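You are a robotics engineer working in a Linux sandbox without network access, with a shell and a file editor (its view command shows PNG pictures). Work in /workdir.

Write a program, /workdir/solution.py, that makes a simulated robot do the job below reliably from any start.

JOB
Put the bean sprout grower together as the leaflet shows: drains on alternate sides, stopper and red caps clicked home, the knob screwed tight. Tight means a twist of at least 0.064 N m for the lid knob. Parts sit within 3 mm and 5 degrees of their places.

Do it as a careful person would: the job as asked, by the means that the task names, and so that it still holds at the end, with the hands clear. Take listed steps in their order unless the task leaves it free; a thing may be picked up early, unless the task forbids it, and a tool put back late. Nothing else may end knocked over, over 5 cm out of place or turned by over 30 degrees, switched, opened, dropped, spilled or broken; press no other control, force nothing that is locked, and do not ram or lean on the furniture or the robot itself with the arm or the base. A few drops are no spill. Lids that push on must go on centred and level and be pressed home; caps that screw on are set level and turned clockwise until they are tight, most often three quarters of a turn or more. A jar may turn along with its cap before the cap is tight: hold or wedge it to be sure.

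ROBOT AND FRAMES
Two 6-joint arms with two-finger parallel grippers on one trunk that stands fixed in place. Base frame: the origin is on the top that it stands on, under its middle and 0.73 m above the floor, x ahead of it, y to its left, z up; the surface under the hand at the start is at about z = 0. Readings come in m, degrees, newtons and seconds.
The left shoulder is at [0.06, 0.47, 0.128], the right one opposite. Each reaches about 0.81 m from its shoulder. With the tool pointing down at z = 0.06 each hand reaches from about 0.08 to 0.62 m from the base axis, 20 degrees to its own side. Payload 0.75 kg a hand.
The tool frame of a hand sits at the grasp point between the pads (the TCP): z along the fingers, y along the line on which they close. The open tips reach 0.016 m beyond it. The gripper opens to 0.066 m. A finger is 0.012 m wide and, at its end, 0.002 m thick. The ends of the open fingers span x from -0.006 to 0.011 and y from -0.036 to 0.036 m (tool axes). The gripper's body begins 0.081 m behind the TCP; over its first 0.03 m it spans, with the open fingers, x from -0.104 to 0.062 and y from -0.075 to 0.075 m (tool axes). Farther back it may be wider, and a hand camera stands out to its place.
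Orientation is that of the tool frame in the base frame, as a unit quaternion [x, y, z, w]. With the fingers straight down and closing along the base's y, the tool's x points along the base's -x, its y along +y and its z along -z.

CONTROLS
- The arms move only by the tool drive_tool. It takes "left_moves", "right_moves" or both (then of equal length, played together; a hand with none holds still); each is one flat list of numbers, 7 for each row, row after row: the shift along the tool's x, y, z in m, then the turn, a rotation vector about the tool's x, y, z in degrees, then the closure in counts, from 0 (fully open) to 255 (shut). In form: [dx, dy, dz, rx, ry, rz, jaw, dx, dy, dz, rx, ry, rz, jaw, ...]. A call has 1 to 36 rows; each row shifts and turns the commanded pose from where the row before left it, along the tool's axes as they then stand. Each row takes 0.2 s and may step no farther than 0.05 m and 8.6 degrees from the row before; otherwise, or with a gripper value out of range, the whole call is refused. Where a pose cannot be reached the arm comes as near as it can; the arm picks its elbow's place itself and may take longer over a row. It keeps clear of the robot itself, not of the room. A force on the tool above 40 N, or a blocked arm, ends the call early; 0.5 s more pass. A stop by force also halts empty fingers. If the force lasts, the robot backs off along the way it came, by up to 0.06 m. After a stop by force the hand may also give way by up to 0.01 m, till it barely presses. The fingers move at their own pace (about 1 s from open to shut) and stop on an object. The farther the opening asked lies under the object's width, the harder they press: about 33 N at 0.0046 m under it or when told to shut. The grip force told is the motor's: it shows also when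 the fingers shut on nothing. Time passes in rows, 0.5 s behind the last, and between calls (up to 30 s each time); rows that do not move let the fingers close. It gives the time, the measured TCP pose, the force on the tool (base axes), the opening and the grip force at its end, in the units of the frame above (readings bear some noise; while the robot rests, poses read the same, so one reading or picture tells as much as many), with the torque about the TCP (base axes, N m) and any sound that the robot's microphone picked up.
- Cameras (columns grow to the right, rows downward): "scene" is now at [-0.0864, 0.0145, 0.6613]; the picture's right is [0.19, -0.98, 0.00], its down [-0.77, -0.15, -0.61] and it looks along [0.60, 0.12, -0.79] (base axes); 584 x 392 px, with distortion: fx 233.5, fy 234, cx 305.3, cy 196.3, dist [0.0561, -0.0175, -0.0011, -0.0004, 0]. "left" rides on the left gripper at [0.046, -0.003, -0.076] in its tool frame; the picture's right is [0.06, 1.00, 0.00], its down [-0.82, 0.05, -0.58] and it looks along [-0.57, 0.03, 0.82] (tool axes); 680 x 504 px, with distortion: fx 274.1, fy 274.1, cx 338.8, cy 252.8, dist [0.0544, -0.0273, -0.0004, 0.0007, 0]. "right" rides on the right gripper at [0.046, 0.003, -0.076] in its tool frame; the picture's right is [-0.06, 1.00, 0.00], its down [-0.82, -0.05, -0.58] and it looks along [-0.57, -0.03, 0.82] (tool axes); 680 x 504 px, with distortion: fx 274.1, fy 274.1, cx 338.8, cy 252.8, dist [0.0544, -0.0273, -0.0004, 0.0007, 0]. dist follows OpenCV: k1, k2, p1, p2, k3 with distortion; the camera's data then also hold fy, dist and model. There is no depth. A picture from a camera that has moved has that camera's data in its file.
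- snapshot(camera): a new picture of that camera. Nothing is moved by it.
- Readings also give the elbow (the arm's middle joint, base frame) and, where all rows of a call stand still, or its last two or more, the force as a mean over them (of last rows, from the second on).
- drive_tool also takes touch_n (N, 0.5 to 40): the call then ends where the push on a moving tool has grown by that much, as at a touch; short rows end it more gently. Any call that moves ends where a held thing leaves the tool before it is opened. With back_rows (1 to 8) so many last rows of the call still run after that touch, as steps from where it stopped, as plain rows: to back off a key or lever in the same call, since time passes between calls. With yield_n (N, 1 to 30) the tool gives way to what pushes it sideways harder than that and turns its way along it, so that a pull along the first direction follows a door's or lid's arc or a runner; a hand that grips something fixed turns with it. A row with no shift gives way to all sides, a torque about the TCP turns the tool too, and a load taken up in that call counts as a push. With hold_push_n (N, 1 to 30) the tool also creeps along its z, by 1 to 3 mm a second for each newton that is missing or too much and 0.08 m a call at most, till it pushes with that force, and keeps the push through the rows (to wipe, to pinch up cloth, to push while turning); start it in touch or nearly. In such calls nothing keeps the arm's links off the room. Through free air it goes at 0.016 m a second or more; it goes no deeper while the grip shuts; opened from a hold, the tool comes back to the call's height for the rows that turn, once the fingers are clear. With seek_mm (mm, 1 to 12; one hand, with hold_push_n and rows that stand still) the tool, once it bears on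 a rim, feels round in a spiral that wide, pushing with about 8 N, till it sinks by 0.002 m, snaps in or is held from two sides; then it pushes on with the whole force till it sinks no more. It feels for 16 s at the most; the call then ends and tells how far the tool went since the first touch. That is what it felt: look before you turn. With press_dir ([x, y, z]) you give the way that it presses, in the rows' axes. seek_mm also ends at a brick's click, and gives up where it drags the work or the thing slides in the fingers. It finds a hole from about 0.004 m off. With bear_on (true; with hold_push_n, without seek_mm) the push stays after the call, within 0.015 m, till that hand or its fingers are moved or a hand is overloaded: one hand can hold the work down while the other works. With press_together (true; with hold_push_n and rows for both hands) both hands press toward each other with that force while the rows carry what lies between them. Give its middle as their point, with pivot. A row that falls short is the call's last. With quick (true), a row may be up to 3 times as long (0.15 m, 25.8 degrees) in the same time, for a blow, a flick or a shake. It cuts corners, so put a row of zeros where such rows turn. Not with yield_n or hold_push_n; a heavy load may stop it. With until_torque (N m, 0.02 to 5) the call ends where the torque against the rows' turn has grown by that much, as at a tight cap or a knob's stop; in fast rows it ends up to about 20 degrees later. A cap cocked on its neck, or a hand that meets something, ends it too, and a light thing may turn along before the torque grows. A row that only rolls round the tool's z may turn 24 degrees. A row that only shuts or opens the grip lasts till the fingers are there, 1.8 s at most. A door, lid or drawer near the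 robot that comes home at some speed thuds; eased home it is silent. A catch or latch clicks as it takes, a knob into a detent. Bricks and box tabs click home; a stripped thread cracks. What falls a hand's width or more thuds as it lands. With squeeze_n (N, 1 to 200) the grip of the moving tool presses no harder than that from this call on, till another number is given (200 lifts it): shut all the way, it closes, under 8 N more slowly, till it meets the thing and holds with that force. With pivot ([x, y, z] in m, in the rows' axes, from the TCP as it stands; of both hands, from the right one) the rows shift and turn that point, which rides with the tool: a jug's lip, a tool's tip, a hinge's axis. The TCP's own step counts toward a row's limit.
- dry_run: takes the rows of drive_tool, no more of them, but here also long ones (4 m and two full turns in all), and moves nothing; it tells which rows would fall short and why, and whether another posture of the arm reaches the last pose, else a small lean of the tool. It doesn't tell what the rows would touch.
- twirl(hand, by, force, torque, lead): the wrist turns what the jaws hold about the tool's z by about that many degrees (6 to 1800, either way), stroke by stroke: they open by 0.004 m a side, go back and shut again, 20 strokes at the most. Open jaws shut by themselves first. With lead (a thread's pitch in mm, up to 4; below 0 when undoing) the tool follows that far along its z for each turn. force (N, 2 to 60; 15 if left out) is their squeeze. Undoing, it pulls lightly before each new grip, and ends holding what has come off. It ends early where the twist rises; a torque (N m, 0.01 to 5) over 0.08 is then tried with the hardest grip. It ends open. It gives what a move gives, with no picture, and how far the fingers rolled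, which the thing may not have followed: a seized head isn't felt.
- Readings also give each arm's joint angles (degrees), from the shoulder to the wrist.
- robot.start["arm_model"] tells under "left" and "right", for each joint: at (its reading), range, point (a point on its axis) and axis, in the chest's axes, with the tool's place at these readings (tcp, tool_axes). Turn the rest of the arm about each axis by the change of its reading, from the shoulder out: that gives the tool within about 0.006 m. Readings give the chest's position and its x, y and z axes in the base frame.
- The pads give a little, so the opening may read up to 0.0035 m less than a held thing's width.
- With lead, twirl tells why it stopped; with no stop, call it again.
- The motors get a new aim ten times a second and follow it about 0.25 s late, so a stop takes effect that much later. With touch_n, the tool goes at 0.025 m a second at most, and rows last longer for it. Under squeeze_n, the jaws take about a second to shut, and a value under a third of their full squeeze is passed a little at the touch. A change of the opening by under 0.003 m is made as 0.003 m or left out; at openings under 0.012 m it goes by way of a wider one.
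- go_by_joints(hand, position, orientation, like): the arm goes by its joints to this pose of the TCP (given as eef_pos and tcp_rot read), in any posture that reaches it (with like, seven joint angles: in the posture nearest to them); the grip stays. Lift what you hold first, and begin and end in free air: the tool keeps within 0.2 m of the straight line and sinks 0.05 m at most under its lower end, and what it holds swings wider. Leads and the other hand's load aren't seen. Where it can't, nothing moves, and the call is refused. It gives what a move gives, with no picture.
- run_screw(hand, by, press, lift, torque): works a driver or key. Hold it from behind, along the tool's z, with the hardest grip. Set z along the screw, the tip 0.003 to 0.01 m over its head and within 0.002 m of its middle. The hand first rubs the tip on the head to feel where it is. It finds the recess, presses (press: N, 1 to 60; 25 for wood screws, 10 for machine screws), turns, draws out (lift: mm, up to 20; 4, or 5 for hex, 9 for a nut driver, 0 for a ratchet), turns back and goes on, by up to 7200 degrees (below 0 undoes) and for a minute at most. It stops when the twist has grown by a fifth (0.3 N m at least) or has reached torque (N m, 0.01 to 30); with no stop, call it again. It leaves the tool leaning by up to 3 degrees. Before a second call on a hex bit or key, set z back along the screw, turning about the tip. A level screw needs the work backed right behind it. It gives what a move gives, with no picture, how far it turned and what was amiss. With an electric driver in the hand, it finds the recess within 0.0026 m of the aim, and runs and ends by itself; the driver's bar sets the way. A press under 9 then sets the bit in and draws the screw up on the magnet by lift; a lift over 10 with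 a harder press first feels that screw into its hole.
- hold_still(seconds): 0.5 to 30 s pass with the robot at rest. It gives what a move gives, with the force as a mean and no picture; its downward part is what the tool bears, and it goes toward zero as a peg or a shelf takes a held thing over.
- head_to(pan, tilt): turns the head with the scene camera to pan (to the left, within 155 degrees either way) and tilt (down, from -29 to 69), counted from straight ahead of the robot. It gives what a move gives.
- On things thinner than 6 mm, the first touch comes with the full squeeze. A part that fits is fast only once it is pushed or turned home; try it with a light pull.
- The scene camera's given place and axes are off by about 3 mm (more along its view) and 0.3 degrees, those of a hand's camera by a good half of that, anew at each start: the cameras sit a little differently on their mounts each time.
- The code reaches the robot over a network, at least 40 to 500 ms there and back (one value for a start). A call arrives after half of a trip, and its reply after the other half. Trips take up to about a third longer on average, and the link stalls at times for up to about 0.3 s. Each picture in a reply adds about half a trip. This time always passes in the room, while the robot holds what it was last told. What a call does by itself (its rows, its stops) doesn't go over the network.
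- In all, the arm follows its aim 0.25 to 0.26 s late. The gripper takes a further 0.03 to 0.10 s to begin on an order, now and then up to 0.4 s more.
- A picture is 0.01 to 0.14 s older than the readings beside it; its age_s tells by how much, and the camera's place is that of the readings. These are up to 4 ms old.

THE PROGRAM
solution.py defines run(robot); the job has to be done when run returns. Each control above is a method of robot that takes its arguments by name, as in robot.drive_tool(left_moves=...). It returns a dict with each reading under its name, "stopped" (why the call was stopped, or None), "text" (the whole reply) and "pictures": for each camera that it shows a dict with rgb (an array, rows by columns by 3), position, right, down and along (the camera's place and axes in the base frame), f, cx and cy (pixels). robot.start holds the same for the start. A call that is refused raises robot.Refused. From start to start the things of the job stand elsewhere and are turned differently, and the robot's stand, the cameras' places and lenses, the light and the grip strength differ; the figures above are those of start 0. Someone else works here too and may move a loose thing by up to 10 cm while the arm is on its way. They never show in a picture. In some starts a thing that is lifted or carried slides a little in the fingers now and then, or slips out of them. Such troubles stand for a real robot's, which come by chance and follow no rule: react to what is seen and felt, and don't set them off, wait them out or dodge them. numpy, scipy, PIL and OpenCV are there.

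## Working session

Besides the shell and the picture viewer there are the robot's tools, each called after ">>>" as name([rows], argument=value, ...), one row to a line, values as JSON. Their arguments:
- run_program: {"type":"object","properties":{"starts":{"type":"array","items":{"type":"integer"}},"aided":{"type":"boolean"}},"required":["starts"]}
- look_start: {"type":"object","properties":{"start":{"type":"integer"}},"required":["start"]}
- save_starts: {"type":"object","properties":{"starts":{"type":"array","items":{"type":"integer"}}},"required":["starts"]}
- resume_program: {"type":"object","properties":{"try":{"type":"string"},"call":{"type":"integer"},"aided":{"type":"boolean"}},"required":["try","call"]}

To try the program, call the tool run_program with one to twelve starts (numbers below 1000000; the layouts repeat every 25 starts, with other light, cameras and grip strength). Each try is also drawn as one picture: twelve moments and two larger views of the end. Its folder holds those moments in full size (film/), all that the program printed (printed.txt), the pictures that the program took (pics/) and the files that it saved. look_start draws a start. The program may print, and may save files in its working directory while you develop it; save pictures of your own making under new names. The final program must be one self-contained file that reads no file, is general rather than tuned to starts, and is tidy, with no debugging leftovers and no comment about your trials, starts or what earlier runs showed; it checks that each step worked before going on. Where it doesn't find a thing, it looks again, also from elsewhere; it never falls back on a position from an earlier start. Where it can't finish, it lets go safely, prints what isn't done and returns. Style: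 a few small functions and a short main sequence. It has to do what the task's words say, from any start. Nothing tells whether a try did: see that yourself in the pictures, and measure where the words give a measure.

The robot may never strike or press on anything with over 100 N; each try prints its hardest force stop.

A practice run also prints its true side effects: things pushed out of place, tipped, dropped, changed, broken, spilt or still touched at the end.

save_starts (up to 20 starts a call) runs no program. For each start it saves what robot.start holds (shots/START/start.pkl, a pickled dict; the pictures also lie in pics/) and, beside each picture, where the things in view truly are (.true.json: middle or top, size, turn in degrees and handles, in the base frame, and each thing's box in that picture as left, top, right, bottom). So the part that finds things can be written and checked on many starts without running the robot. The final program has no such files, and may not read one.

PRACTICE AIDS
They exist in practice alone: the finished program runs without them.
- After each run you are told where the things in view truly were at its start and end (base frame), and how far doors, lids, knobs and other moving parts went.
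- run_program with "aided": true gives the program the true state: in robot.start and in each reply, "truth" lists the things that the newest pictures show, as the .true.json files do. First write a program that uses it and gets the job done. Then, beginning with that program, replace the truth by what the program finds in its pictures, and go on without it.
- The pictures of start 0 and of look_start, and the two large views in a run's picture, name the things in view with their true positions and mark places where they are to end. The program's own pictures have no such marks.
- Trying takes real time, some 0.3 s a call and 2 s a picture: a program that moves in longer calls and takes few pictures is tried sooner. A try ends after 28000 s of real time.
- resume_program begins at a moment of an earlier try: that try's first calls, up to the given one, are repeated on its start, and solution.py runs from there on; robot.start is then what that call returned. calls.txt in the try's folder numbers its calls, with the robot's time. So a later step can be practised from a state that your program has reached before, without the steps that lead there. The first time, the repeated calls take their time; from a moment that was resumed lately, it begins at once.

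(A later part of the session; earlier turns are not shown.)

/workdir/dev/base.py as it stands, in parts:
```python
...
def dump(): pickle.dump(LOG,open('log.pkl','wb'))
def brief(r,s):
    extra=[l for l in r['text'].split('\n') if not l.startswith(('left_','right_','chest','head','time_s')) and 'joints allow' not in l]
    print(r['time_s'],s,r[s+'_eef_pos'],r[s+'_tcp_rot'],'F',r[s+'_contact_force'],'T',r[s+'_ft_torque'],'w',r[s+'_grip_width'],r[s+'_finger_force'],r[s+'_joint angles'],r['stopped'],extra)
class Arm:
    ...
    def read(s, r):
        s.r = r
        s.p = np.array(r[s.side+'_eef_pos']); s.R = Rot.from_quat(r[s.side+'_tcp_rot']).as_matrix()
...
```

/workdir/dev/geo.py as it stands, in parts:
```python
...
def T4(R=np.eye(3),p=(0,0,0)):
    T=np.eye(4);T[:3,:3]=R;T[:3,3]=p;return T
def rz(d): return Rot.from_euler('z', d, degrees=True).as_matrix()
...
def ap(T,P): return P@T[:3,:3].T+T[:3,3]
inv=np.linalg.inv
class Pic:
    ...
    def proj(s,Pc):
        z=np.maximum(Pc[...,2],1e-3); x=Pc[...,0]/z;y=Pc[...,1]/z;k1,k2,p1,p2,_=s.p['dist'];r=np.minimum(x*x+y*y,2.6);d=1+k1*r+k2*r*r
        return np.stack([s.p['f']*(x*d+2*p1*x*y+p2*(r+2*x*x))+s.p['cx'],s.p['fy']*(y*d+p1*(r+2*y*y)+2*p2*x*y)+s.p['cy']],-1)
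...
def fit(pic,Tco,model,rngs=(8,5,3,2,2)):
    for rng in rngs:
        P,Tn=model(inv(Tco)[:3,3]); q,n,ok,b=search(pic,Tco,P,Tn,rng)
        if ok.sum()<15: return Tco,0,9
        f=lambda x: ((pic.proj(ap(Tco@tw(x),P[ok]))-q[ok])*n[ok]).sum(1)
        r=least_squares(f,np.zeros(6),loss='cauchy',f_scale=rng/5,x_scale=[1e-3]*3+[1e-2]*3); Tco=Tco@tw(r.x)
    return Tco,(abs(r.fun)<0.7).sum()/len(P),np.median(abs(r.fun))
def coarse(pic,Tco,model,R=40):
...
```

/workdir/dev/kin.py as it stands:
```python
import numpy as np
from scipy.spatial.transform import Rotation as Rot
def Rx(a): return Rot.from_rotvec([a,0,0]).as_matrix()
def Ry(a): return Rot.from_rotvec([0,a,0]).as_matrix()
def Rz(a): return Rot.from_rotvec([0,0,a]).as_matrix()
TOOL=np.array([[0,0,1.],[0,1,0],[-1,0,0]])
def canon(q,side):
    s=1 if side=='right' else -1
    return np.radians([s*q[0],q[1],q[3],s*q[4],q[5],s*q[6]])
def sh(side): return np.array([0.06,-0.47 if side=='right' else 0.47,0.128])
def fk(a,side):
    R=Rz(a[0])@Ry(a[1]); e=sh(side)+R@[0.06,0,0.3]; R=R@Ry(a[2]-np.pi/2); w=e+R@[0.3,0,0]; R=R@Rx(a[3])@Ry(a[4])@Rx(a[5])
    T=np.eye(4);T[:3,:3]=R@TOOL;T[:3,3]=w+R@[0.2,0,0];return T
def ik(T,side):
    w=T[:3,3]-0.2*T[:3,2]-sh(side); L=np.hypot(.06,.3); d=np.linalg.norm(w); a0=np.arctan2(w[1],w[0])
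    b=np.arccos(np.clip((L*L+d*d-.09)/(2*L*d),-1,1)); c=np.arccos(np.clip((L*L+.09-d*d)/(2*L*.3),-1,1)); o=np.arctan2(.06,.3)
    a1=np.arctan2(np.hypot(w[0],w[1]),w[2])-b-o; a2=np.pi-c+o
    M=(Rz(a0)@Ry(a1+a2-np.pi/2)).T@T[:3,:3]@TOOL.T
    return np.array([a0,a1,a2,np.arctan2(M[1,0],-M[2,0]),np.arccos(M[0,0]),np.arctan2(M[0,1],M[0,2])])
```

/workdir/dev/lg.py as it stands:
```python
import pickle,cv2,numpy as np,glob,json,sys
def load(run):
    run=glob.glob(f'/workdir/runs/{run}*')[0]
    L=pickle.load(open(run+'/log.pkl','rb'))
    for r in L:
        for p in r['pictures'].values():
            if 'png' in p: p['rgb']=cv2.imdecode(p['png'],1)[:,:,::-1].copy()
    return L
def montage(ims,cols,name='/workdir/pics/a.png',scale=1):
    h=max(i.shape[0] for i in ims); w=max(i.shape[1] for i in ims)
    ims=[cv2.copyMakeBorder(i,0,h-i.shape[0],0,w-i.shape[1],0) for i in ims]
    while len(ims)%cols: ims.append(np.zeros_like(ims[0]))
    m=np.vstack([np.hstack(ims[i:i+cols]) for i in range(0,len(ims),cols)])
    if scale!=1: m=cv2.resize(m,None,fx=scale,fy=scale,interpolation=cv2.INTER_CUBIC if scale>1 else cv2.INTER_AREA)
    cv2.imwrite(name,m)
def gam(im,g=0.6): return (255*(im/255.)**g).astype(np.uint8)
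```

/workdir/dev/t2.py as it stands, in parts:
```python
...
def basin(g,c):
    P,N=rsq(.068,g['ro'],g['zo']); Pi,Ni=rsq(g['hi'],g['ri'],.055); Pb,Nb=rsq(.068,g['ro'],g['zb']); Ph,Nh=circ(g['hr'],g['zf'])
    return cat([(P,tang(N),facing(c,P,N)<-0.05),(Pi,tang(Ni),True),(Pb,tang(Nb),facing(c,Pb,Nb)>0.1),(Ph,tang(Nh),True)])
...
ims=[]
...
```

```bash
cd /workdir/dev; cat > t8.py <<'EOF'
from geo import *
from kin import *
np.set_printoptions(suppress=True,linewidth=180)
L=load('006'); 
print([(i,r['tag'][5:]) for i,r in enumerate(L) if r['tag'].startswith('snap')])
n=0
for i,r in enumerate(L):
    if r['tag'].startswith('go left') and 17<i<100:
        s=r['tag'][3:]; Tm=T4(Rot.from_quat(r[s+'_tcp_rot']).as_matrix(),r[s+'_eef_pos'])
        c=ik(T4(r['cmd'][1],r['cmd'][0]),s)
        if n==0: p0=r['cmd'][0]
        n+=1
        print(i,((r['cmd'][0]-p0)*1000).round(1),((Tm[:3,3]-p0)*1000).round(1),np.degrees(c-ik(Tm,s)).round(2),r[s+'_contact_force'])
EOF
python3 t8.py
```

```text
[(5, 'left finger0'), (8, 'left finger100'), (11, 'left finger180'), (14, 'left finger255'), (17, 'left finger0'), (19, 'left step'), (28, 'left step'), (38, 'left step'), (48, 'left step'), (58, 'left step'), (68, 'left step'), (78, 'left step'), (84, 'left return'), (87, 'left return'), (90, 'left return'), (93, 'left return'), (96, 'left return'), (98, 'left basin'), (100, 'left basin'), (102, 'left basin'), (104, 'left basin'), (106, 'left basin'), (111, 'right finger0'), (114, 'right finger100'), (117, 'right finger180'), (120, 'right finger255'), (123, 'right finger0'), (125, 'right step'), (134, 'right step'), (144, 'right step'), (154, 'right step'), (164, 'right step'), (174, 'right step'), (184, 'right step'), (190, 'right return'), (193, 'right return'), (196, 'right return'), (199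, 'right return'), (202, 'right return'), (204, 'right basin'), (206, 'right basin'), (208, 'right basin'), (210, 'right basin'), (212, 'right basin'), (216, 'right other'), (218, 'right other'), (220, 'right other'), (222, 'right other')]
18 [0. 0. 0.] [-2.9  5.4 -1.2] [ 0.09  0.41 -0.77 -0.06 -0.82 -0.21] [-3.2, 9.1, -1.5]
22 [1.5 0.  0. ] [-2.1  3.7 -0.7] [ 0.21  0.37 -0.64  0.   -0.6  -0.2 ] [-4.0, 8.9, -0.7]
23 [3. 0. 0.] [-0.8  2.6  0.2] [ 0.33  0.35 -0.45 -0.14 -0.57 -0.11] [-4.5, 9.9, -1.6]
24 [4.5 0.  0. ] [0.4 2.  0.3] [ 0.39  0.26 -0.29 -0.15 -0.64 -0.05] [-5.0, 9.6, -2.1]
25 [6. 0. 0.] [ 2.6  2.4 -0.6] [ 0.29  0.25 -0.45 -0.14 -0.47 -0.15] [-4.1, 9.4, -1.4]
26 [7.5 0.  0. ] [ 3.7  2.6 -0.5] [ 0.33  0.33 -0.56 -0.15 -0.44 -0.11] [-4.4, 10.2, -1.9]
27 [9. 0. 0.] [ 6.1  2.7 -1.6] [ 0.16  0.21 -0.58  0.05 -0.34 -0.33] [-5.1, 9.2, -1.3]
29 [7.5 0.  0. ] [ 6.2  2.6 -1.5] [-0.    0.06 -0.31  0.06 -0.46 -0.33] [-1.5, 5.1, -0.2]
30 [6. 0. 0.] [ 6.2  2.5 -1.5] [-0.16 -0.08 -0.07  0.09 -0.56 -0.49] [-0.8, 3.2, -0.2]
31 [4.5 0.  0. ] [ 4.9  1.7 -1.5] [-0.14 -0.25  0.2   0.08 -0.66 -0.38] [-0.7, 0.8, 0.5]
32 [3. 0. 0.] [ 3.4  1.4 -1.6] [-0.13 -0.31  0.28  0.08 -0.68 -0.37] [1.4, -4.1, 2.1]
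33 [1.5 0.  0. ] [ 1.7  0.8 -1.8] [-0.11 -0.49  0.55  0.15 -0.87 -0.46] [3.0, -5.0, 2.5]
34 [0. 0. 0.] [ 0.2  1.5 -3.9] [-0.11 -0.65  0.44  0.06 -0.91 -0.27] [3.3, -7.4, 2.1]
35 [-1.5  0.   0. ] [-1.1  1.4 -4.3] [-0.13 -0.7   0.44  0.09 -0.86 -0.46] [3.5, -6.7, 2.4]
36 [-3.  0.  0.] [-3.2  0.6 -4.6] [-0.1  -0.84  0.62  0.25 -0.93 -0.47] [4.1, -8.1, 1.0]
37 [-4.5  0.   0. ] [-4.5  1.3 -6.1] [-0.14 -0.89  0.41  0.22 -0.84 -0.5 ] [4.0, -9.4, 2.0]
39 [-3.  0.  0.] [-4.6  1.4 -6.1] [ 0.03 -0.74  0.18  0.19 -0.75 -0.33] [1.0, -5.4, 0.3]
40 [-1.5  0.   0. ] [-4.6  1.5 -6.1] [ 0.19 -0.6  -0.05  0.16 -0.66 -0.16] [2.0, -2.8, -0.1]
41 [0. 0. 0.] [-4.2  1.6 -5.9] [ 0.37 -0.47 -0.24 -0.03 -0.58 -0.03] [0.1, -1.8, -0.4]
42 [0.  1.5 0. ] [-3.1  1.9 -5.9] [ 0.31 -0.79  0.29 -0.02 -0.78 -0.09] [2.3, -6.5, 1.3]
43 [0. 3. 0.] [-3.3  3.  -7.4] [ 0.34 -1.08  0.5   0.   -0.96 -0.07] [4.3, -10.2, 1.6]
44 [0.  4.5 0. ] [-2.6  5.  -9.8] [ 0.23 -1.31  0.43  0.04 -0.91 -0.19] [4.3, -11.4, 0.4]
45 [0. 6. 0.] [ -2.5   6.3 -10. ] [ 0.24 -1.47  0.67  0.   -1.14 -0.16] [5.5, -12.6, 0.8]
46 [0.  7.5 0. ] [-2.7  7.5 -9.9] [ 0.28 -1.51  0.74 -0.01 -1.18 -0.12] [4.6, -11.4, 0.3]
47 [0. 9. 0.] [ -2.4   9.2 -10.4] [ 0.24 -1.51  0.64 -0.   -1.08 -0.17] [4.7, -11.8, 0.7]
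49 [0.  7.5 0. ] [ -2.2   9.7 -10.5] [ 0.13 -1.15  0.04  0.02 -0.84 -0.29] [2.8, -8.9, 0.6]
50 [0. 6. 0.] [-2.1  9.3 -9.4] [ 0.05 -0.8  -0.33  0.07 -0.66 -0.38] [-0.7, 2.4, -3.0]
51 [0.  4.5 0. ] [-1.3  7.  -5.8] [-0.02 -0.48 -0.21  0.13 -0.54 -0.47] [-2.8, 6.6, -2.5]
52 [0. 3. 0.] [-1.2  6.7 -5.1] [-0.09 -0.23 -0.49  0.14 -0.51 -0.44] [-2.2, 6.4, -3.8]
53 [0.  1.5 0. ] [-0.6  5.3 -2.5] [-0.14  0.02 -0.42  0.11 -0.57 -0.39] [-2.7, 8.7, -2.8]
54 [0. 0. 0.] [-0.5  3.5 -0.2] [-0.13  0.21 -0.31  0.09 -0.62 -0.47] [-3.6, 10.8, -2.9]
55 [ 0.  -1.5  0. ] [-0.9  2.4 -0.2] [-0.12  0.44 -0.69  0.13 -0.3  -0.47] [-3.7, 10.8, -2.0]
56 [ 0. -3.  0.] [-0.4  0.5 -0.1] [-0.15  0.33 -0.49  0.13 -0.38 -0.4 ] [-3.4, 9.8, -2.0]
57 [ 0.  -4.5  0. ] [-0.7 -1.1 -0.9] [-0.1   0.19 -0.41  0.09 -0.49 -0.44] [-4.0, 11.1, -2.5]
59 [ 0. -3.  0.] [-1.2 -1.4 -0.9] [ 0.03 -0.12  0.11  0.07 -0.7  -0.3 ] [-0.3, 1.0, 0.5]
60 [ 0.  -1.5  0. ] [-1.3 -1.4 -1.2] [ 0.11 -0.42  0.54  0.05 -0.83 -0.21] [0.8, -2.9, 1.4]
61 [0. 0. 0.] [-1.8 -0.1 -3. ] [ 0.16 -0.66  0.61  0.07 -0.91 -0.17] [3.1, -6.1, 1.9]
62 [0.  0.  1.5] [-1.9  0.2 -3.3] [ 0.16 -0.65  0.25  0.07 -0.56 -0.17] [2.1, -4.7, 0.6]
63 [0. 0. 3.] [-1.9  0.4 -3.3] [ 0.16 -0.78  0.18  0.03 -0.52 -0.16] [0.7, -1.5, -1.5]
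64 [0.  0.  4.5] [-2.1  0.9 -3.3] [ 0.18 -0.82 -0.02 -0.   -0.44 -0.14] [0.6, -2.1, -1.1]
65 [0. 0. 6.] [-2.4  2.  -2.8] [ 0.13 -0.86 -0.12  0.1  -0.65 -0.21] [-1.8, 4.7, -4.0]
66 [0.  0.  7.5] [-2.6  2.1 -1.9] [ 0.16 -0.95 -0.06  0.05 -0.77 -0.17] [-1.6, 3.5, -4.0]
67 [0. 0. 9.] [-2.8  2.4 -1.2] [ 0.17 -0.9  -0.31  0.05 -0.58 -0.16] [-1.3, 1.9, -3.7]
69 [0.  0.  7.5] [-2.6  2.3 -0.5] [ 0.18 -0.8  -0.05 -0.02 -0.85 -0.07] [1.4, -1.4, -1.1]
70 [0. 0. 6.] [-2.5  2.2 -0.3] [ 0.17 -0.78  0.24 -0.02 -1.16 -0.07] [1.5, -3.6, 0.3]
71 [0.  0.  4.5] [-2.2  1.4 -0.2] [ 0.14 -0.68  0.36  0.06 -1.05 -0.18] [1.4, -5.2, 1.5]
72 [0. 0. 3.] [-1.9  0.9 -0.7] [ 0.12 -0.66  0.5   0.11 -1.06 -0.22] [3.5, -7.4, 2.4]
73 [0.  0.  1.5] [-1.9  1.1 -2.3] [ 0.11 -0.62  0.42  0.11 -1.01 -0.23] [2.1, -7.7, 2.3]
74 [0. 0. 0.] [-1.7  0.6 -2.4] [ 0.12 -0.51  0.48  0.08 -0.93 -0.21] [2.5, -6.4, 1.8]
75 [ 0.   0.  -1.5] [-1.7  0.5 -3.9] [ 0.12 -0.53  0.51  0.08 -0.95 -0.2 ] [3.0, -6.2, 1.6]
76 [ 0.  0. -3.] [-1.7  0.6 -5.3] [ 0.12 -0.51  0.49  0.08 -0.95 -0.21] [2.3, -6.2, 2.4]
77 [ 0.   0.  -4.5] [-1.6  1.2 -6.4] [ 0.08 -0.38  0.37  0.08 -0.95 -0.25] [1.8, -6.0, 3.0]
79 [ 0.  0. -3.] [-1.7  1.3 -6.6] [ 0.09 -0.42  0.1   0.08 -0.64 -0.25] [0.4, 1.6, -0.8]
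80 [ 0.   0.  -1.5] [-1.7  1.5 -6.6] [ 0.08 -0.43 -0.17  0.09 -0.36 -0.26] [-1.2, 2.3, -1.7]
81 [0. 0. 0.] [-2.1  2.2 -6.6] [ 0.08 -0.5  -0.33  0.11 -0.39 -0.26] [-0.9, 3.1, -1.4]
82 [30.  0.  0.] [28.7  5.  -1.1] [-0.06  0.59 -1.12 -0.14 -0.13 -0.09] [-4.2, 9.3, -2.8]
83 [0. 0. 0.] [ -4.4   1.7 -10. ] [ 0.27 -1.04 -0.03  0.29 -0.86 -0.46] [5.0, -12.5, 0.8]
85 [-30.   0.   0.] [-33.6   1.2  -9.7] [ 0.25 -1.19  0.24  0.24 -0.93 -0.31] [4.5, -11.9, 0.3]
86 [0. 0. 0.] [-1.9  4.5 -0.4] [ 0.05  0.54 -0.88 -0.12 -0.33  0.02] [-3.6, 9.6, -2.8]
88 [ 0. 30.  0.] [-0.7 32.3 -9.7] [-0.02 -1.06 -0.05 -0.03 -0.59 -0.26] [3.4, -10.3, 0.3]
89 [0. 0. 0.] [-2.3  6.1 -1.6] [-0.12  0.79 -1.51  0.26 -0.03 -0.5 ] [-5.0, 10.0, -1.9]
91 [  0. -30.   0.] [ -2.5 -25.6  -2.2] [-0.01  0.55 -1.28  0.25 -0.01 -0.37] [-4.3, 12.2, -2.7]
92 [0. 0. 0.] [ -2.2  -0.5 -10.4] [ 0.27 -1.6   0.82 -0.06 -1.07 -0.03] [5.6, -11.5, 0.8]
94 [ 0.  0. 30.] [-3.3  1.7 14.2] [ 0.32 -1.31 -0.67 -0.13 -0.19 -0.08] [0.0, -1.9, -4.1]
95 [0. 0. 0.] [-2.1 -0.5 -0.7] [ 0.24 -0.57  0.89 -0.01 -1.19 -0.07] [2.2, -5.6, 2.5]
97 [-3.2 11.2  2.5] [-6.2 13.1  1.7] [ 0.23  0.34 -0.73  0.01 -0.02 -0.39] [-3.9, 12.0, -3.1]
99 [11.  29.1  0.3] [ 9.2 29.9 -9.5] [ 0.14 -1.24  0.19 -0.03 -0.63 -0.07] [5.6, -10.8, 0.5]
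```

```bash
cd /workdir/dev; cat >> kin.py <<'EOF'
def jac(a,side):
    T=fk(a,side); J=[]
    for k in range(6):
        U=fk(a+1e-6*np.eye(6)[k],side); J.append(np.r_[(U[:3,3]-T[:3,3]),Rot.from_matrix(U[:3,:3]@T[:3,:3].T).as_rotvec()]/1e-6)
    return np.array(J).T
EOF
cat > t9.py <<'EOF'
from geo import *
from kin import *
exec('def basin'+open('t2.py').read().split('def basin')[1].split('out={}')[0])
np.set_printoptions(suppress=True,linewidth=180)
L=load('006'); 
for s in('left','right'):
    X=[];Y=[]
    for i,r in enumerate(L):
        if r['tag']=='go '+s:
            Tm=T4(Rot.from_quat(r[s+'_tcp_rot']).as_matrix(),r[s+'_eef_pos']); a=ik(Tm,s); c=ik(T4(r['cmd'][1],r['cmd'][0]),s)
            X.append(np.degrees(c-a)); Y.append(-jac(a,s).T@np.r_[r[s+'_contact_force'],r[s+'_ft_torque']])
    X=np.array(X);Y=np.array(Y)
    for j in range(6):
        k=np.polyfit(Y[:,j],X[:,j],1); print(s,j,'deg/Nm, offset',k.round(3),'res',np.std(X[:,j]-np.polyval(k,Y[:,j])).round(2),'lag',np.percentile(X[:,j],[3,97]).round(2),'tau',np.percentile(Y[:,j],[3,97]).round(2))
g={k:v/1000 for k,v in {'ro': 17.88, 'zo': 55.76, 'hi': 59.47, 'ri': 8.97, 'zb': -0.11, 'hr': 8.94, 'zf': 12.67}.items()}
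def m(c):
    P,T,v=basin(g,c); return P[v],T[v]
Tw=T4(rz(-108),[.257,0,0]); data=[]
for i,r in enumerate(L):
    t=r['tag'].split()
    if t[0]=='snap' and t[2] in('step','return','basin'):
        s=t[1]; pic=Pic(r['pictures'][s]); T=coarse(pic,inv(pic.T)@Tw,m); T,q,e=fit(pic,T,m); E=Tw@inv(T)@inv(pic.T)
        rr=L[i-1]; tcp=np.array(rr[s+'_eef_pos']); a=canon(rr[s+'_joint angles'],s); er=np.r_[ap(E,tcp)-tcp,Rot.from_matrix(E[:3,:3]).as_rotvec()]
        J=jac(a,s)
        print(i,t[1][0],t[2],round(q,2),(er[:3]*1000).round(1),np.degrees(er[3:]).round(1),'dq',np.degrees(np.linalg.solve(J,er)).round(1),'tau',(-J.T@np.r_[rr[s+'_contact_force'],rr[s+'_ft_torque']]).round(1))
        data.append((s,a,E,tcp))
pickle.dump(data,open('cal006.pkl','wb'))
EOF
python3 t9.py
```

```text
left 0 deg/Nm, offset [0.118 0.072] res 0.17 lag [-0.23  0.33] tau [-0.46  0.5 ]
left 1 deg/Nm, offset [-0.199 -0.394] res 0.59 lag [-1.49  0.56] tau [-1.77  1.1 ]
left 2 deg/Nm, offset [ 0.186 -0.013] res 0.26 lag [-1.03  0.72] tau [-3.47  3.27]
left 3 deg/Nm, offset [0.271 0.079] res 0.19 lag [-0.15  0.28] tau [-0.22  0.2 ]
left 4 deg/Nm, offset [-0.131 -0.68 ] res 0.21 lag [-1.15 -0.07] tau [-2.17  2.35]
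left 5 deg/Nm, offset [-1.266 -0.263] res 0.26 lag [-0.67  0.05] tau [-0.03  0.05]
right 0 deg/Nm, offset [ 0.115 -0.055] res 0.13 lag [-0.32  0.18] tau [-0.6   0.52]
right 1 deg/Nm, offset [-0.194 -0.358] res 0.53 lag [-1.38  0.61] tau [-1.63  1.1 ]
right 2 deg/Nm, offset [0.17  0.253] res 0.3 lag [-0.72  0.92] tau [-3.13  3.19]
right 3 deg/Nm, offset [0.729 0.26 ] res 0.2 lag [0.01 0.49] tau [-0.21  0.25]
right 4 deg/Nm, offset [-0.106 -0.925] res 0.24 lag [-1.3  -0.35] tau [-2.    2.39]
right 5 deg/Nm, offset [-0.526  0.112] res 0.29 lag [-0.29  0.49] tau [-0.04  0.05]
19 l step 0.58 [0.6 8.3 7.8] [ 0.2  5.1 -2.1] dq [ 2.5 -0.3 -1.2 -5.6  3.7  5.5] tau [-0.2 -1.1 -3.1 -0.2 -2.2 -0. ]
28 l step 0.6 [0.7 8.1 7.6] [ 0.2  5.2 -2.1] dq [ 2.5 -0.1 -1.4 -5.6  3.9  5.5] tau [ 0.6 -0.6 -2.8  0.1 -2.  -0. ]
38 l step 0.59 [0.4 8.3 7.8] [ 0.2  5.  -2. ] dq [ 2.4 -0.4 -1.1 -5.4  3.6  5.3] tau [-0.1  0.9  2.9  0.1  1.8  0. ]
48 l step 0.57 [0.5 8.4 7.8] [ 0.1  5.1 -1.9] dq [ 2.5 -0.4 -1.  -5.5  3.6  5.4] tau [ 0.1  0.3  3.3  0.   2.3 -0. ]
58 l step 0.59 [0.9 8.2 7.7] [ 0.3  5.1 -2.1] dq [ 2.5 -0.2 -1.3 -5.6  3.8  5.5] tau [-0.3 -1.1 -3.4 -0.  -2.1  0. ]
68 l step 0.61 [0.5 8.2 7.9] [ 0.3  5.1 -2.1] dq [ 2.4 -0.2 -1.3 -5.4  3.8  5.3] tau [ 0.2 -1.7 -1.5  0.1 -0.3  0. ]
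78 l step 0.61 [0.9 8.3 7.8] [ 0.3  5.2 -2.1] dq [ 2.5 -0.2 -1.4 -5.6  3.9  5.6] tau [0.3 1.4 2.3 0.1 1.1 0. ]
84 l return 0.63 [0.6 8.6 7.9] [ 0.  5. -2.] dq [ 2.5 -0.5 -0.8 -5.5  3.3  5.5] tau [0.  0.4 3.4 0.1 2.5 0. ]
87 l return 0.59 [0.7 8.3 7.9] [ 0.4  5.1 -2. ] dq [ 2.5 -0.2 -1.5 -5.5  4.   5.5] tau [-0.2 -1.3 -3.2 -0.1 -1.9  0. ]
90 l return 0.61 [1.1 9.  8. ] [ 0.   5.2 -2.1] dq [ 2.6 -0.5 -0.9 -5.8  3.5  5.8] tau [ 0.4 -0.9 -3.2  0.2 -2.1  0. ]
93 l return 0.59 [0.6 8.6 7.9] [ 0.1  5.  -2. ] dq [ 2.4 -0.5 -0.9 -5.5  3.4  5.4] tau [-0.5  0.4  3.3 -0.2  2.4 -0. ]
96 l return 0.59 [0.7 8.2 7.8] [ 0.3  5.2 -2.1] dq [ 2.5 -0.2 -1.4 -5.6  3.9  5.5] tau [ 0.   1.1  2.1 -0.   1.1 -0. ]
98 l basin 0.74 [-0.2  7.5  9.1] [-0.4  5.3 -2.4] dq [ 2.3 -0.5 -0.9 -5.1  3.   5.1] tau [-0.5 -1.3 -3.5 -0.3 -2.3  0. ]
100 l basin 0.64 [1.7 8.4 9.5] [-1.4  5.4 -2.4] dq [ 2.9 -0.5 -0.6 -5.8  3.3  6. ] tau [-0.3  0.3  3.1  0.   2.3 -0. ]
102 l basin 0.7 [ 2.7 10.8  4.8] [-0.1  3.1 -0.6] dq [ 2.7 -1.4  0.5 -6.9  2.4  7.1] tau [-0.1 -0.3  2.3  0.1  1.3  0. ]
104 l basin 0.86 [-1.7 10.6  7.1] [-0.6  4.2 -2.2] dq [ 2.7 -1.4  0.3 -5.6  2.4  5.9] tau [-0.  -0.8 -2.5  0.1 -1.4  0. ]
106 l basin 0.87 [-2.1 13.2  4.4] [ 1.3  4.2 -1.6] dq [ 2.2 -1.6  0.3 -5.2  2.4  5.3] tau [ 0.2  0.   1.8 -0.1  1.4  0. ]
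125 r step 0.53 [-1.2 -1.   3.4] [ 2.8  2.8 -0.5] dq [-1.4 -1.5  1.9  4.  -2.  -1.5] tau [-0.2 -0.7 -2.5  0.  -1.9  0. ]
134 r step 0.49 [-1.2 -1.1  3.4] [ 3.   2.7 -0.5] dq [-1.4 -1.6  2.2  4.  -2.3 -1.5] tau [-0.3 -1.1 -3.  -0.  -1.8  0. ]
144 r step 0.49 [-1.4  0.4  3.3] [ 2.1  2.8 -0.9] dq [-1.2 -0.8  0.7  3.6 -0.8 -0.9] tau [0.4 0.5 2.1 0.1 1.4 0. ]
154 r step 0.5 [-1.  -0.2  3.4] [ 2.5  2.9 -0.6] dq [-1.3 -1.2  1.4  3.9 -1.5 -1.3] tau [ 0.2 -1.1 -3.2  0.1 -2.  -0. ]
164 r step 0.47 [-1.2 -0.5  3.6] [ 2.7  2.8 -0.5] dq [-1.3 -1.4  1.7  3.9 -1.8 -1.5] tau [-0.4  0.4  3.5 -0.1  2.5 -0. ]
174 r step 0.55 [-1.2 -0.6  3.6] [ 2.6  2.9 -0.6] dq [-1.4 -1.3  1.5  3.9 -1.6 -1.3] tau [ 0.1 -1.8 -2.   0.  -0.7  0. ]
184 r step 0.49 [-1.  -0.6  3.5] [ 2.8  2.9 -0.5] dq [-1.4 -1.3  1.7  4.1 -1.7 -1.6] tau [ 0.2  1.   1.6  0.1  0.7 -0. ]
190 r return 0.44 [-1.  -0.8  3.7] [ 2.8  3.  -0.5] dq [-1.4 -1.4  1.8  4.1 -1.9 -1.7] tau [-0.7  0.2  3.3 -0.3  2.5 -0. ]
193 r return 0.54 [-1.2 -1.1  3.4] [ 2.9  2.9 -0.5] dq [-1.4 -1.5  2.   4.1 -2.  -1.7] tau [-0.1 -1.1 -2.8 -0.  -1.6 -0. ]
196 r return 0.47 [-1.1 -1.   3.3] [ 2.9  2.9 -0.5] dq [-1.4 -1.5  2.   4.1 -2.1 -1.6] tau [-0.2  0.5  2.9  0.   2.   0. ]
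199 r return 0.52 [-1.  -0.7  3.3] [ 2.6  2.9 -0.7] dq [-1.4 -1.3  1.6  4.  -1.6 -1.4] tau [ 0.5 -1.1 -2.9  0.2 -1.7  0. ]
202 r return 0.54 [-1.   0.3  3.5] [ 2.1  2.9 -0.8] dq [-1.2 -0.7  0.6  3.7 -0.8 -1. ] tau [-0.   1.1  0.9 -0.1  0.1 -0. ]
204 r basin 0.69 [-0.5 -1.4  2. ] [ 2.8  2.7 -0.6] dq [-1.4 -1.7  2.4  3.6 -2.3 -1.1] tau [-0.1 -0.9 -2.9 -0.  -2.  -0. ]
206 r basin 0.54 [-4.5  0.   5.1] [ 2.7  2.  -1.5] dq [-0.7 -1.7  2.2  3.2 -1.9 -0.1] tau [ 0.2 -0.1  2.7  0.   2.4  0. ]
208 r basin 0.73 [ 1.4 -1.8  5.1] [ 1.8  2.1 -2. ] dq [-1.1 -0.9  0.5  3.5 -0.4 -0.9] tau [ 0.3 -0.6  1.8 -0.   1.2 -0. ]
210 r basin 0.9 [-2.5 -0.2  3.9] [ 2.2  2.7 -0.7] dq [-1.3 -0.9  0.7  3.7 -0.7 -1.1] tau [ 0.1 -0.2 -1.9 -0.  -1.3 -0. ]
212 r basin 0.9 [-4.  -1.6  1.5] [ 1.2  2.7 -0.5] dq [-0.8 -0.8  0.4  3.  -0.4 -0.5] tau [-0.6 -0.5  1.4 -0.2  1.4  0. ]
```

```bash
cd /workdir/dev; cat > t10.py <<'EOF'
from geo import *
from kin import *
np.set_printoptions(suppress=True,linewidth=180)
D=[d for d in pickle.load(open('cal006.pkl','rb')) if d[0]=='left']; D=D[:2]+D[-5:]
L=load('005'); C=pickle.load(open('camL.pkl','rb')); C.pop(7);C.pop(5)
for i,Tc in C.items(): D.append(('left',canon(L[i-1]['left_joint angles'],'left'),Tc@inv(Pic(L[i]['pictures']['left']).T),np.array(L[i-1]['left_eef_pos'])))
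def grav(a):
    T=fk(a,'left'); w=T[:3,3]-0.2*T[:3,2]; h=np.array([np.cos(a[0]),np.sin(a[0]),0]); e=(Rz(a[0])@Ry(a[1])@[.06,0,.3])@h; c=(w+0.07*T[:3,2]-sh('left'))@h; wr=(w-sh('left'))@h
    return np.array([0,e*.4+c*.6,(c-e),0,(c-wr)*3,0])/0.4
def m1(x,a): return fk(a+np.radians(x[:6]),'left')@T4(p=x[6:9]/1000)
def m2(x,a): return fk(a+np.radians(x[:6]+x[9:15]*grav(a)),'left')@T4(p=x[6:9]/1000)
def m3(x,a):
    T=m1(x,a); T[:3,3]=fk(a+np.radians(x[9:15]),'left')[:3,3]+T[:3,:3]@x[6:9]/1000; return T
def m4(x,a): return T4(p=x[9:12]/1000)@m1(x,a)
def m5(x,a): return fk(a+np.radians(x[:6]+x[9:15]*a),'left')@T4(p=x[6:9]/1000)
def m6(x,a): return T4(p=x[15:18]/1000)@m2(x,a)
for m,n in((m1,9),(m2,15),(m3,15),(m4,12),(m5,15),(m6,18)):
    def res(x):
        out=[]
        for s,a,E,tcp in D:
            X=E@fk(a,s)@inv(m(x,a)); out+=[(ap(X,tcp)-tcp)*1000,Rot.from_matrix(X[:3,:3]).as_rotvec(degrees=True)*3]
        return np.r_[np.concatenate(out),x*0.15]
    r=least_squares(res,np.zeros(n)); e=r.fun[:-n].reshape(-1,6)/[1,1,1,3,3,3]; print(m.__name__,r.x.round(1),'rms',np.sqrt((e**2).mean(0)).round(2))
L=load('006')
montage([gam(list(L[i]['pictures'].values())[0]['rgb'][:,:,::-1],.6) for i in (5,11,14)]+[gam(cv2.rotate(list(L[i]['pictures'].values())[0]['rgb'][:,:,::-1],cv2.ROTATE_180),.6) for i in (216,218,222)],3)
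EOF
python3 t10.py
```

```text
m1 [ 2.3 -0.3 -0.5 -4.8  2.6  4.9  0.3 -0.4 -2.2] rms [2.24 1.81 1.39 0.42 0.46 0.27]
m2 [ 2.3 -0.2 -2.5 -4.9  2.5  4.9  0.  -0.3 -2.5  0.  -0.2  3.   0.  -0.   0. ] rms [2.01 1.64 1.71 0.43 0.46 0.26]
m3 [ 0.7 -0.3 -0.3 -5.   2.5  3.4  1.1 -0.  -1.1  1.8 -0.6 -0.3 -3.6  2.2  0. ] rms [1.97 1.79 1.12 0.23 0.31 0.2 ]
m4 [ 1.4 -0.5 -0.2 -4.9  2.5  4.1  0.  -0.7 -6.4  6.8  3.4 -4.1] rms [0.61 0.8  1.33 0.27 0.36 0.22]
m5 [ 2.6 -0.3  0.5 -4.9  2.1  5.  -0.4 -0.2 -2.9  0.3 -0.4 -0.4 -0.1  0.3 -0. ] rms [1.81 1.98 1.52 0.37 0.44 0.21]
m6 [ 1.3 -0.9  2.5 -4.9  2.7  4.   0.3 -0.9 -7.4 -0.   0.4 -3.9  0.  -0.8  0.   8.   3.6 -6.1] rms [0.54 0.8  1.1  0.23 0.34 0.23]
```

View /workdir/pics/a.png

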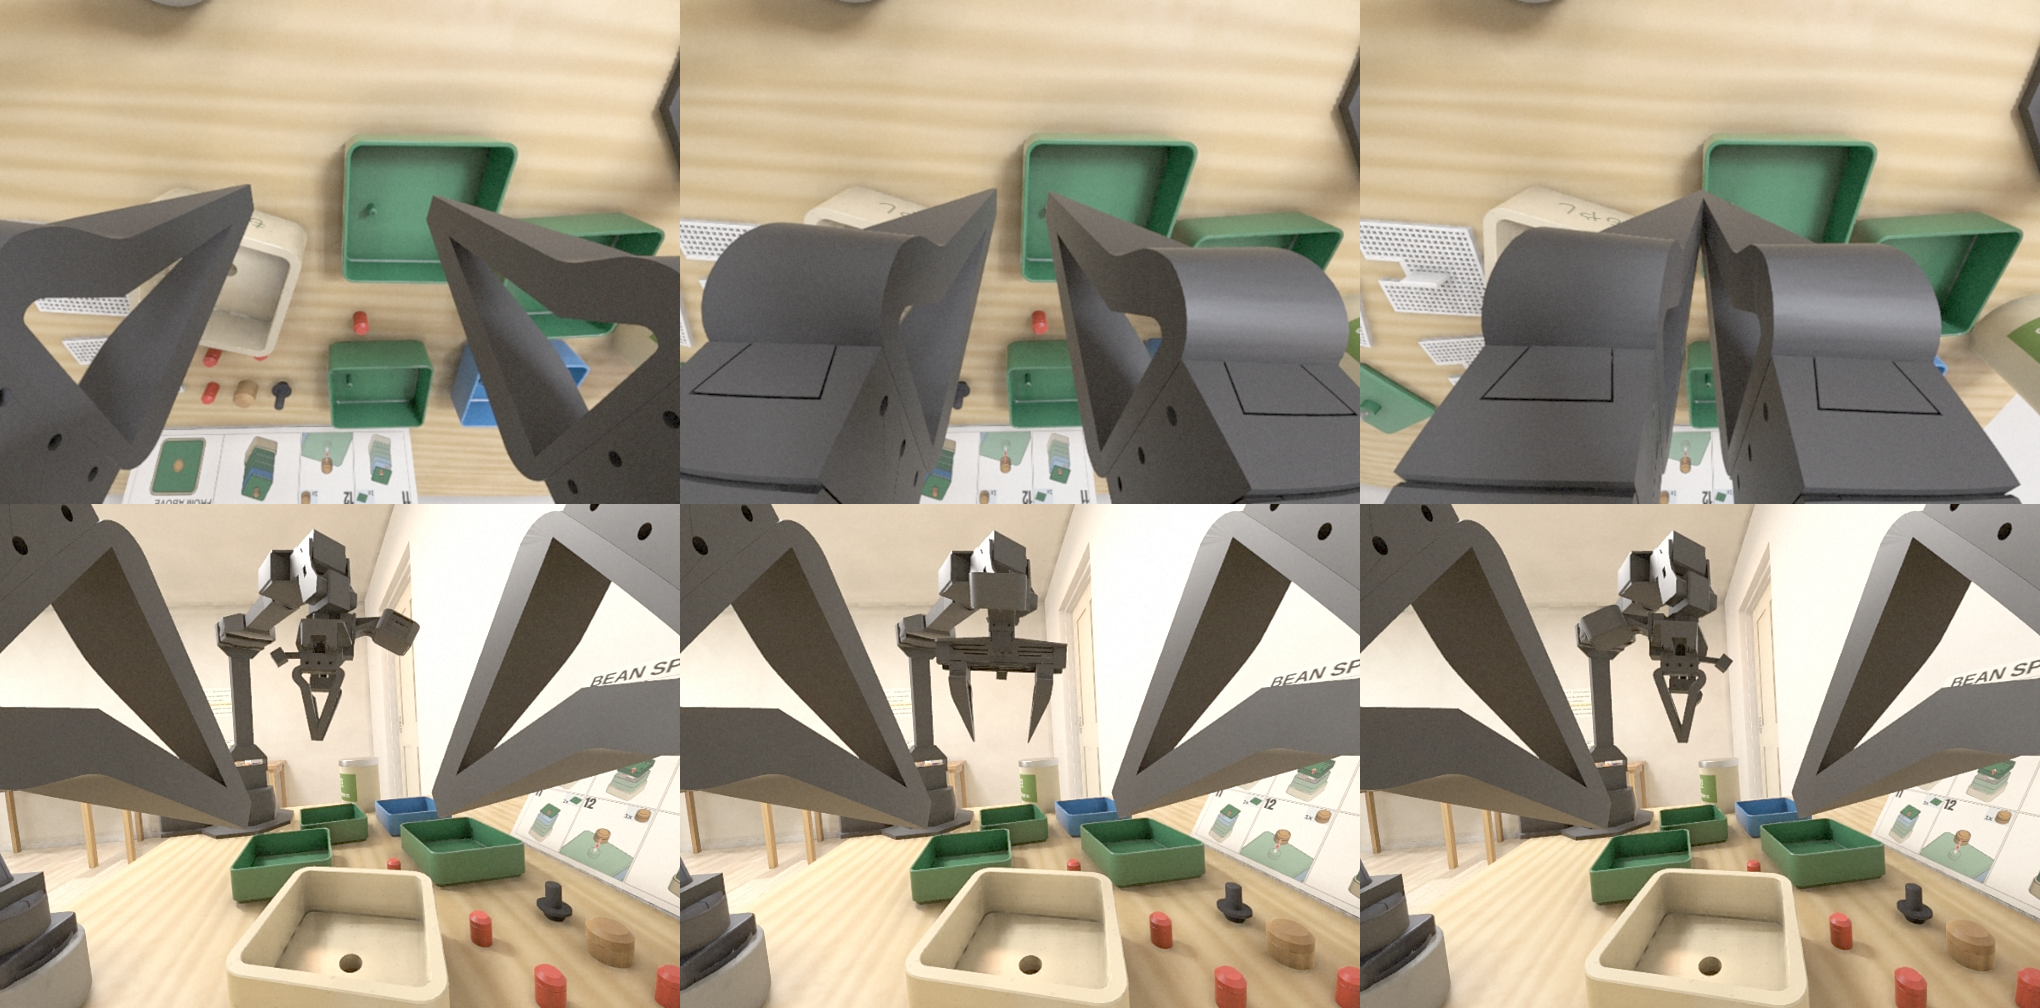

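```bash
cd /workdir/dev; cat > t11.py <<'EOF'
from geo import *
from kin import *
L=load('006')
xl=np.array([1.4,-0.5,-0.2,-4.9,2.5,4.1,0,-0.7,-6.4,6.8,3.4,-4.1])
def m4(x,a,s): return T4(p=x[9:12]/1000)@fk(a+np.radians(x[:6]),s)@T4(p=x[6:9]/1000)
exec('def basin'+open('t2.py').read().split('def basin')[1].split('out={}')[0])
g={k:v/1000 for k,v in {'ro': 17.88, 'zo': 55.76, 'hi': 59.47, 'ri': 8.97, 'zb': -0.11, 'hr': 8.94, 'zf': 12.67}.items()}
def m(c):
    P,T,v=basin(g,c); return P[v],T[v]
Tw=T4(rz(-108),[.257,0,0]); ims=[]
for i,ax in((216,0),(218,1)):
    pic=Pic(L[i]['pictures']['right']); T=coarse(pic,inv(pic.T)@Tw,m); T,q,e=fit(pic,T,m); Tc=Tw@inv(T)
    Tl=m4(xl*np.r_[np.ones(8),0,np.ones(3)],canon(L[i-1]['left_joint angles'],'left'),'left')
    u,v=np.meshgrid(np.arange(-130,130,1/3.),np.arange(-250,40,1/3.)); P=np.zeros(u.shape+(3,)); P[...,ax]=u/1000; P[...,2]=v/1000
    uv=pic.proj(ap(inv(Tc)@Tl,P)); im=gam(cv2.remap(pic.rgb,uv[...,0].astype('f4'),uv[...,1].astype('f4'),cv2.INTER_CUBIC)[:,:,::-1],.6).copy()
    for k in range(-120,130,20): cv2.line(im,((k+130)*3,0),((k+130)*3,870),(0,0,255) if k==0 else (255,100,0),1); cv2.putText(im,str(k),((k+130)*3,865),0,.4,(0,0,0))
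    for k in range(-240,40,20): cv2.line(im,(0,(k+250)*3),(780,(k+250)*3),(0,0,255) if k==0 else (255,100,0),1); cv2.putText(im,str(k),(0,(k+250)*3),0,.4,(0,0,0))
    ims.append(im)
montage(ims,2)
for i in (5,8,11,14,111,114,117,120): print(i,L[i-1][L[i]['tag'].split()[1]+'_grip_width'],L[i-1][L[i]['tag'].split()[1]+'_finger_force'],end='; ')
EOF
python3 t11.py
```

```text
5 0.0659 0.1; 8 0.0401 0.1; 11 0.019 0.1; 14 0.0 25.5; 111 0.0659 0.0; 114 0.0401 0.1; 117 0.019 0.0; 120 0.0 25.7; 
```

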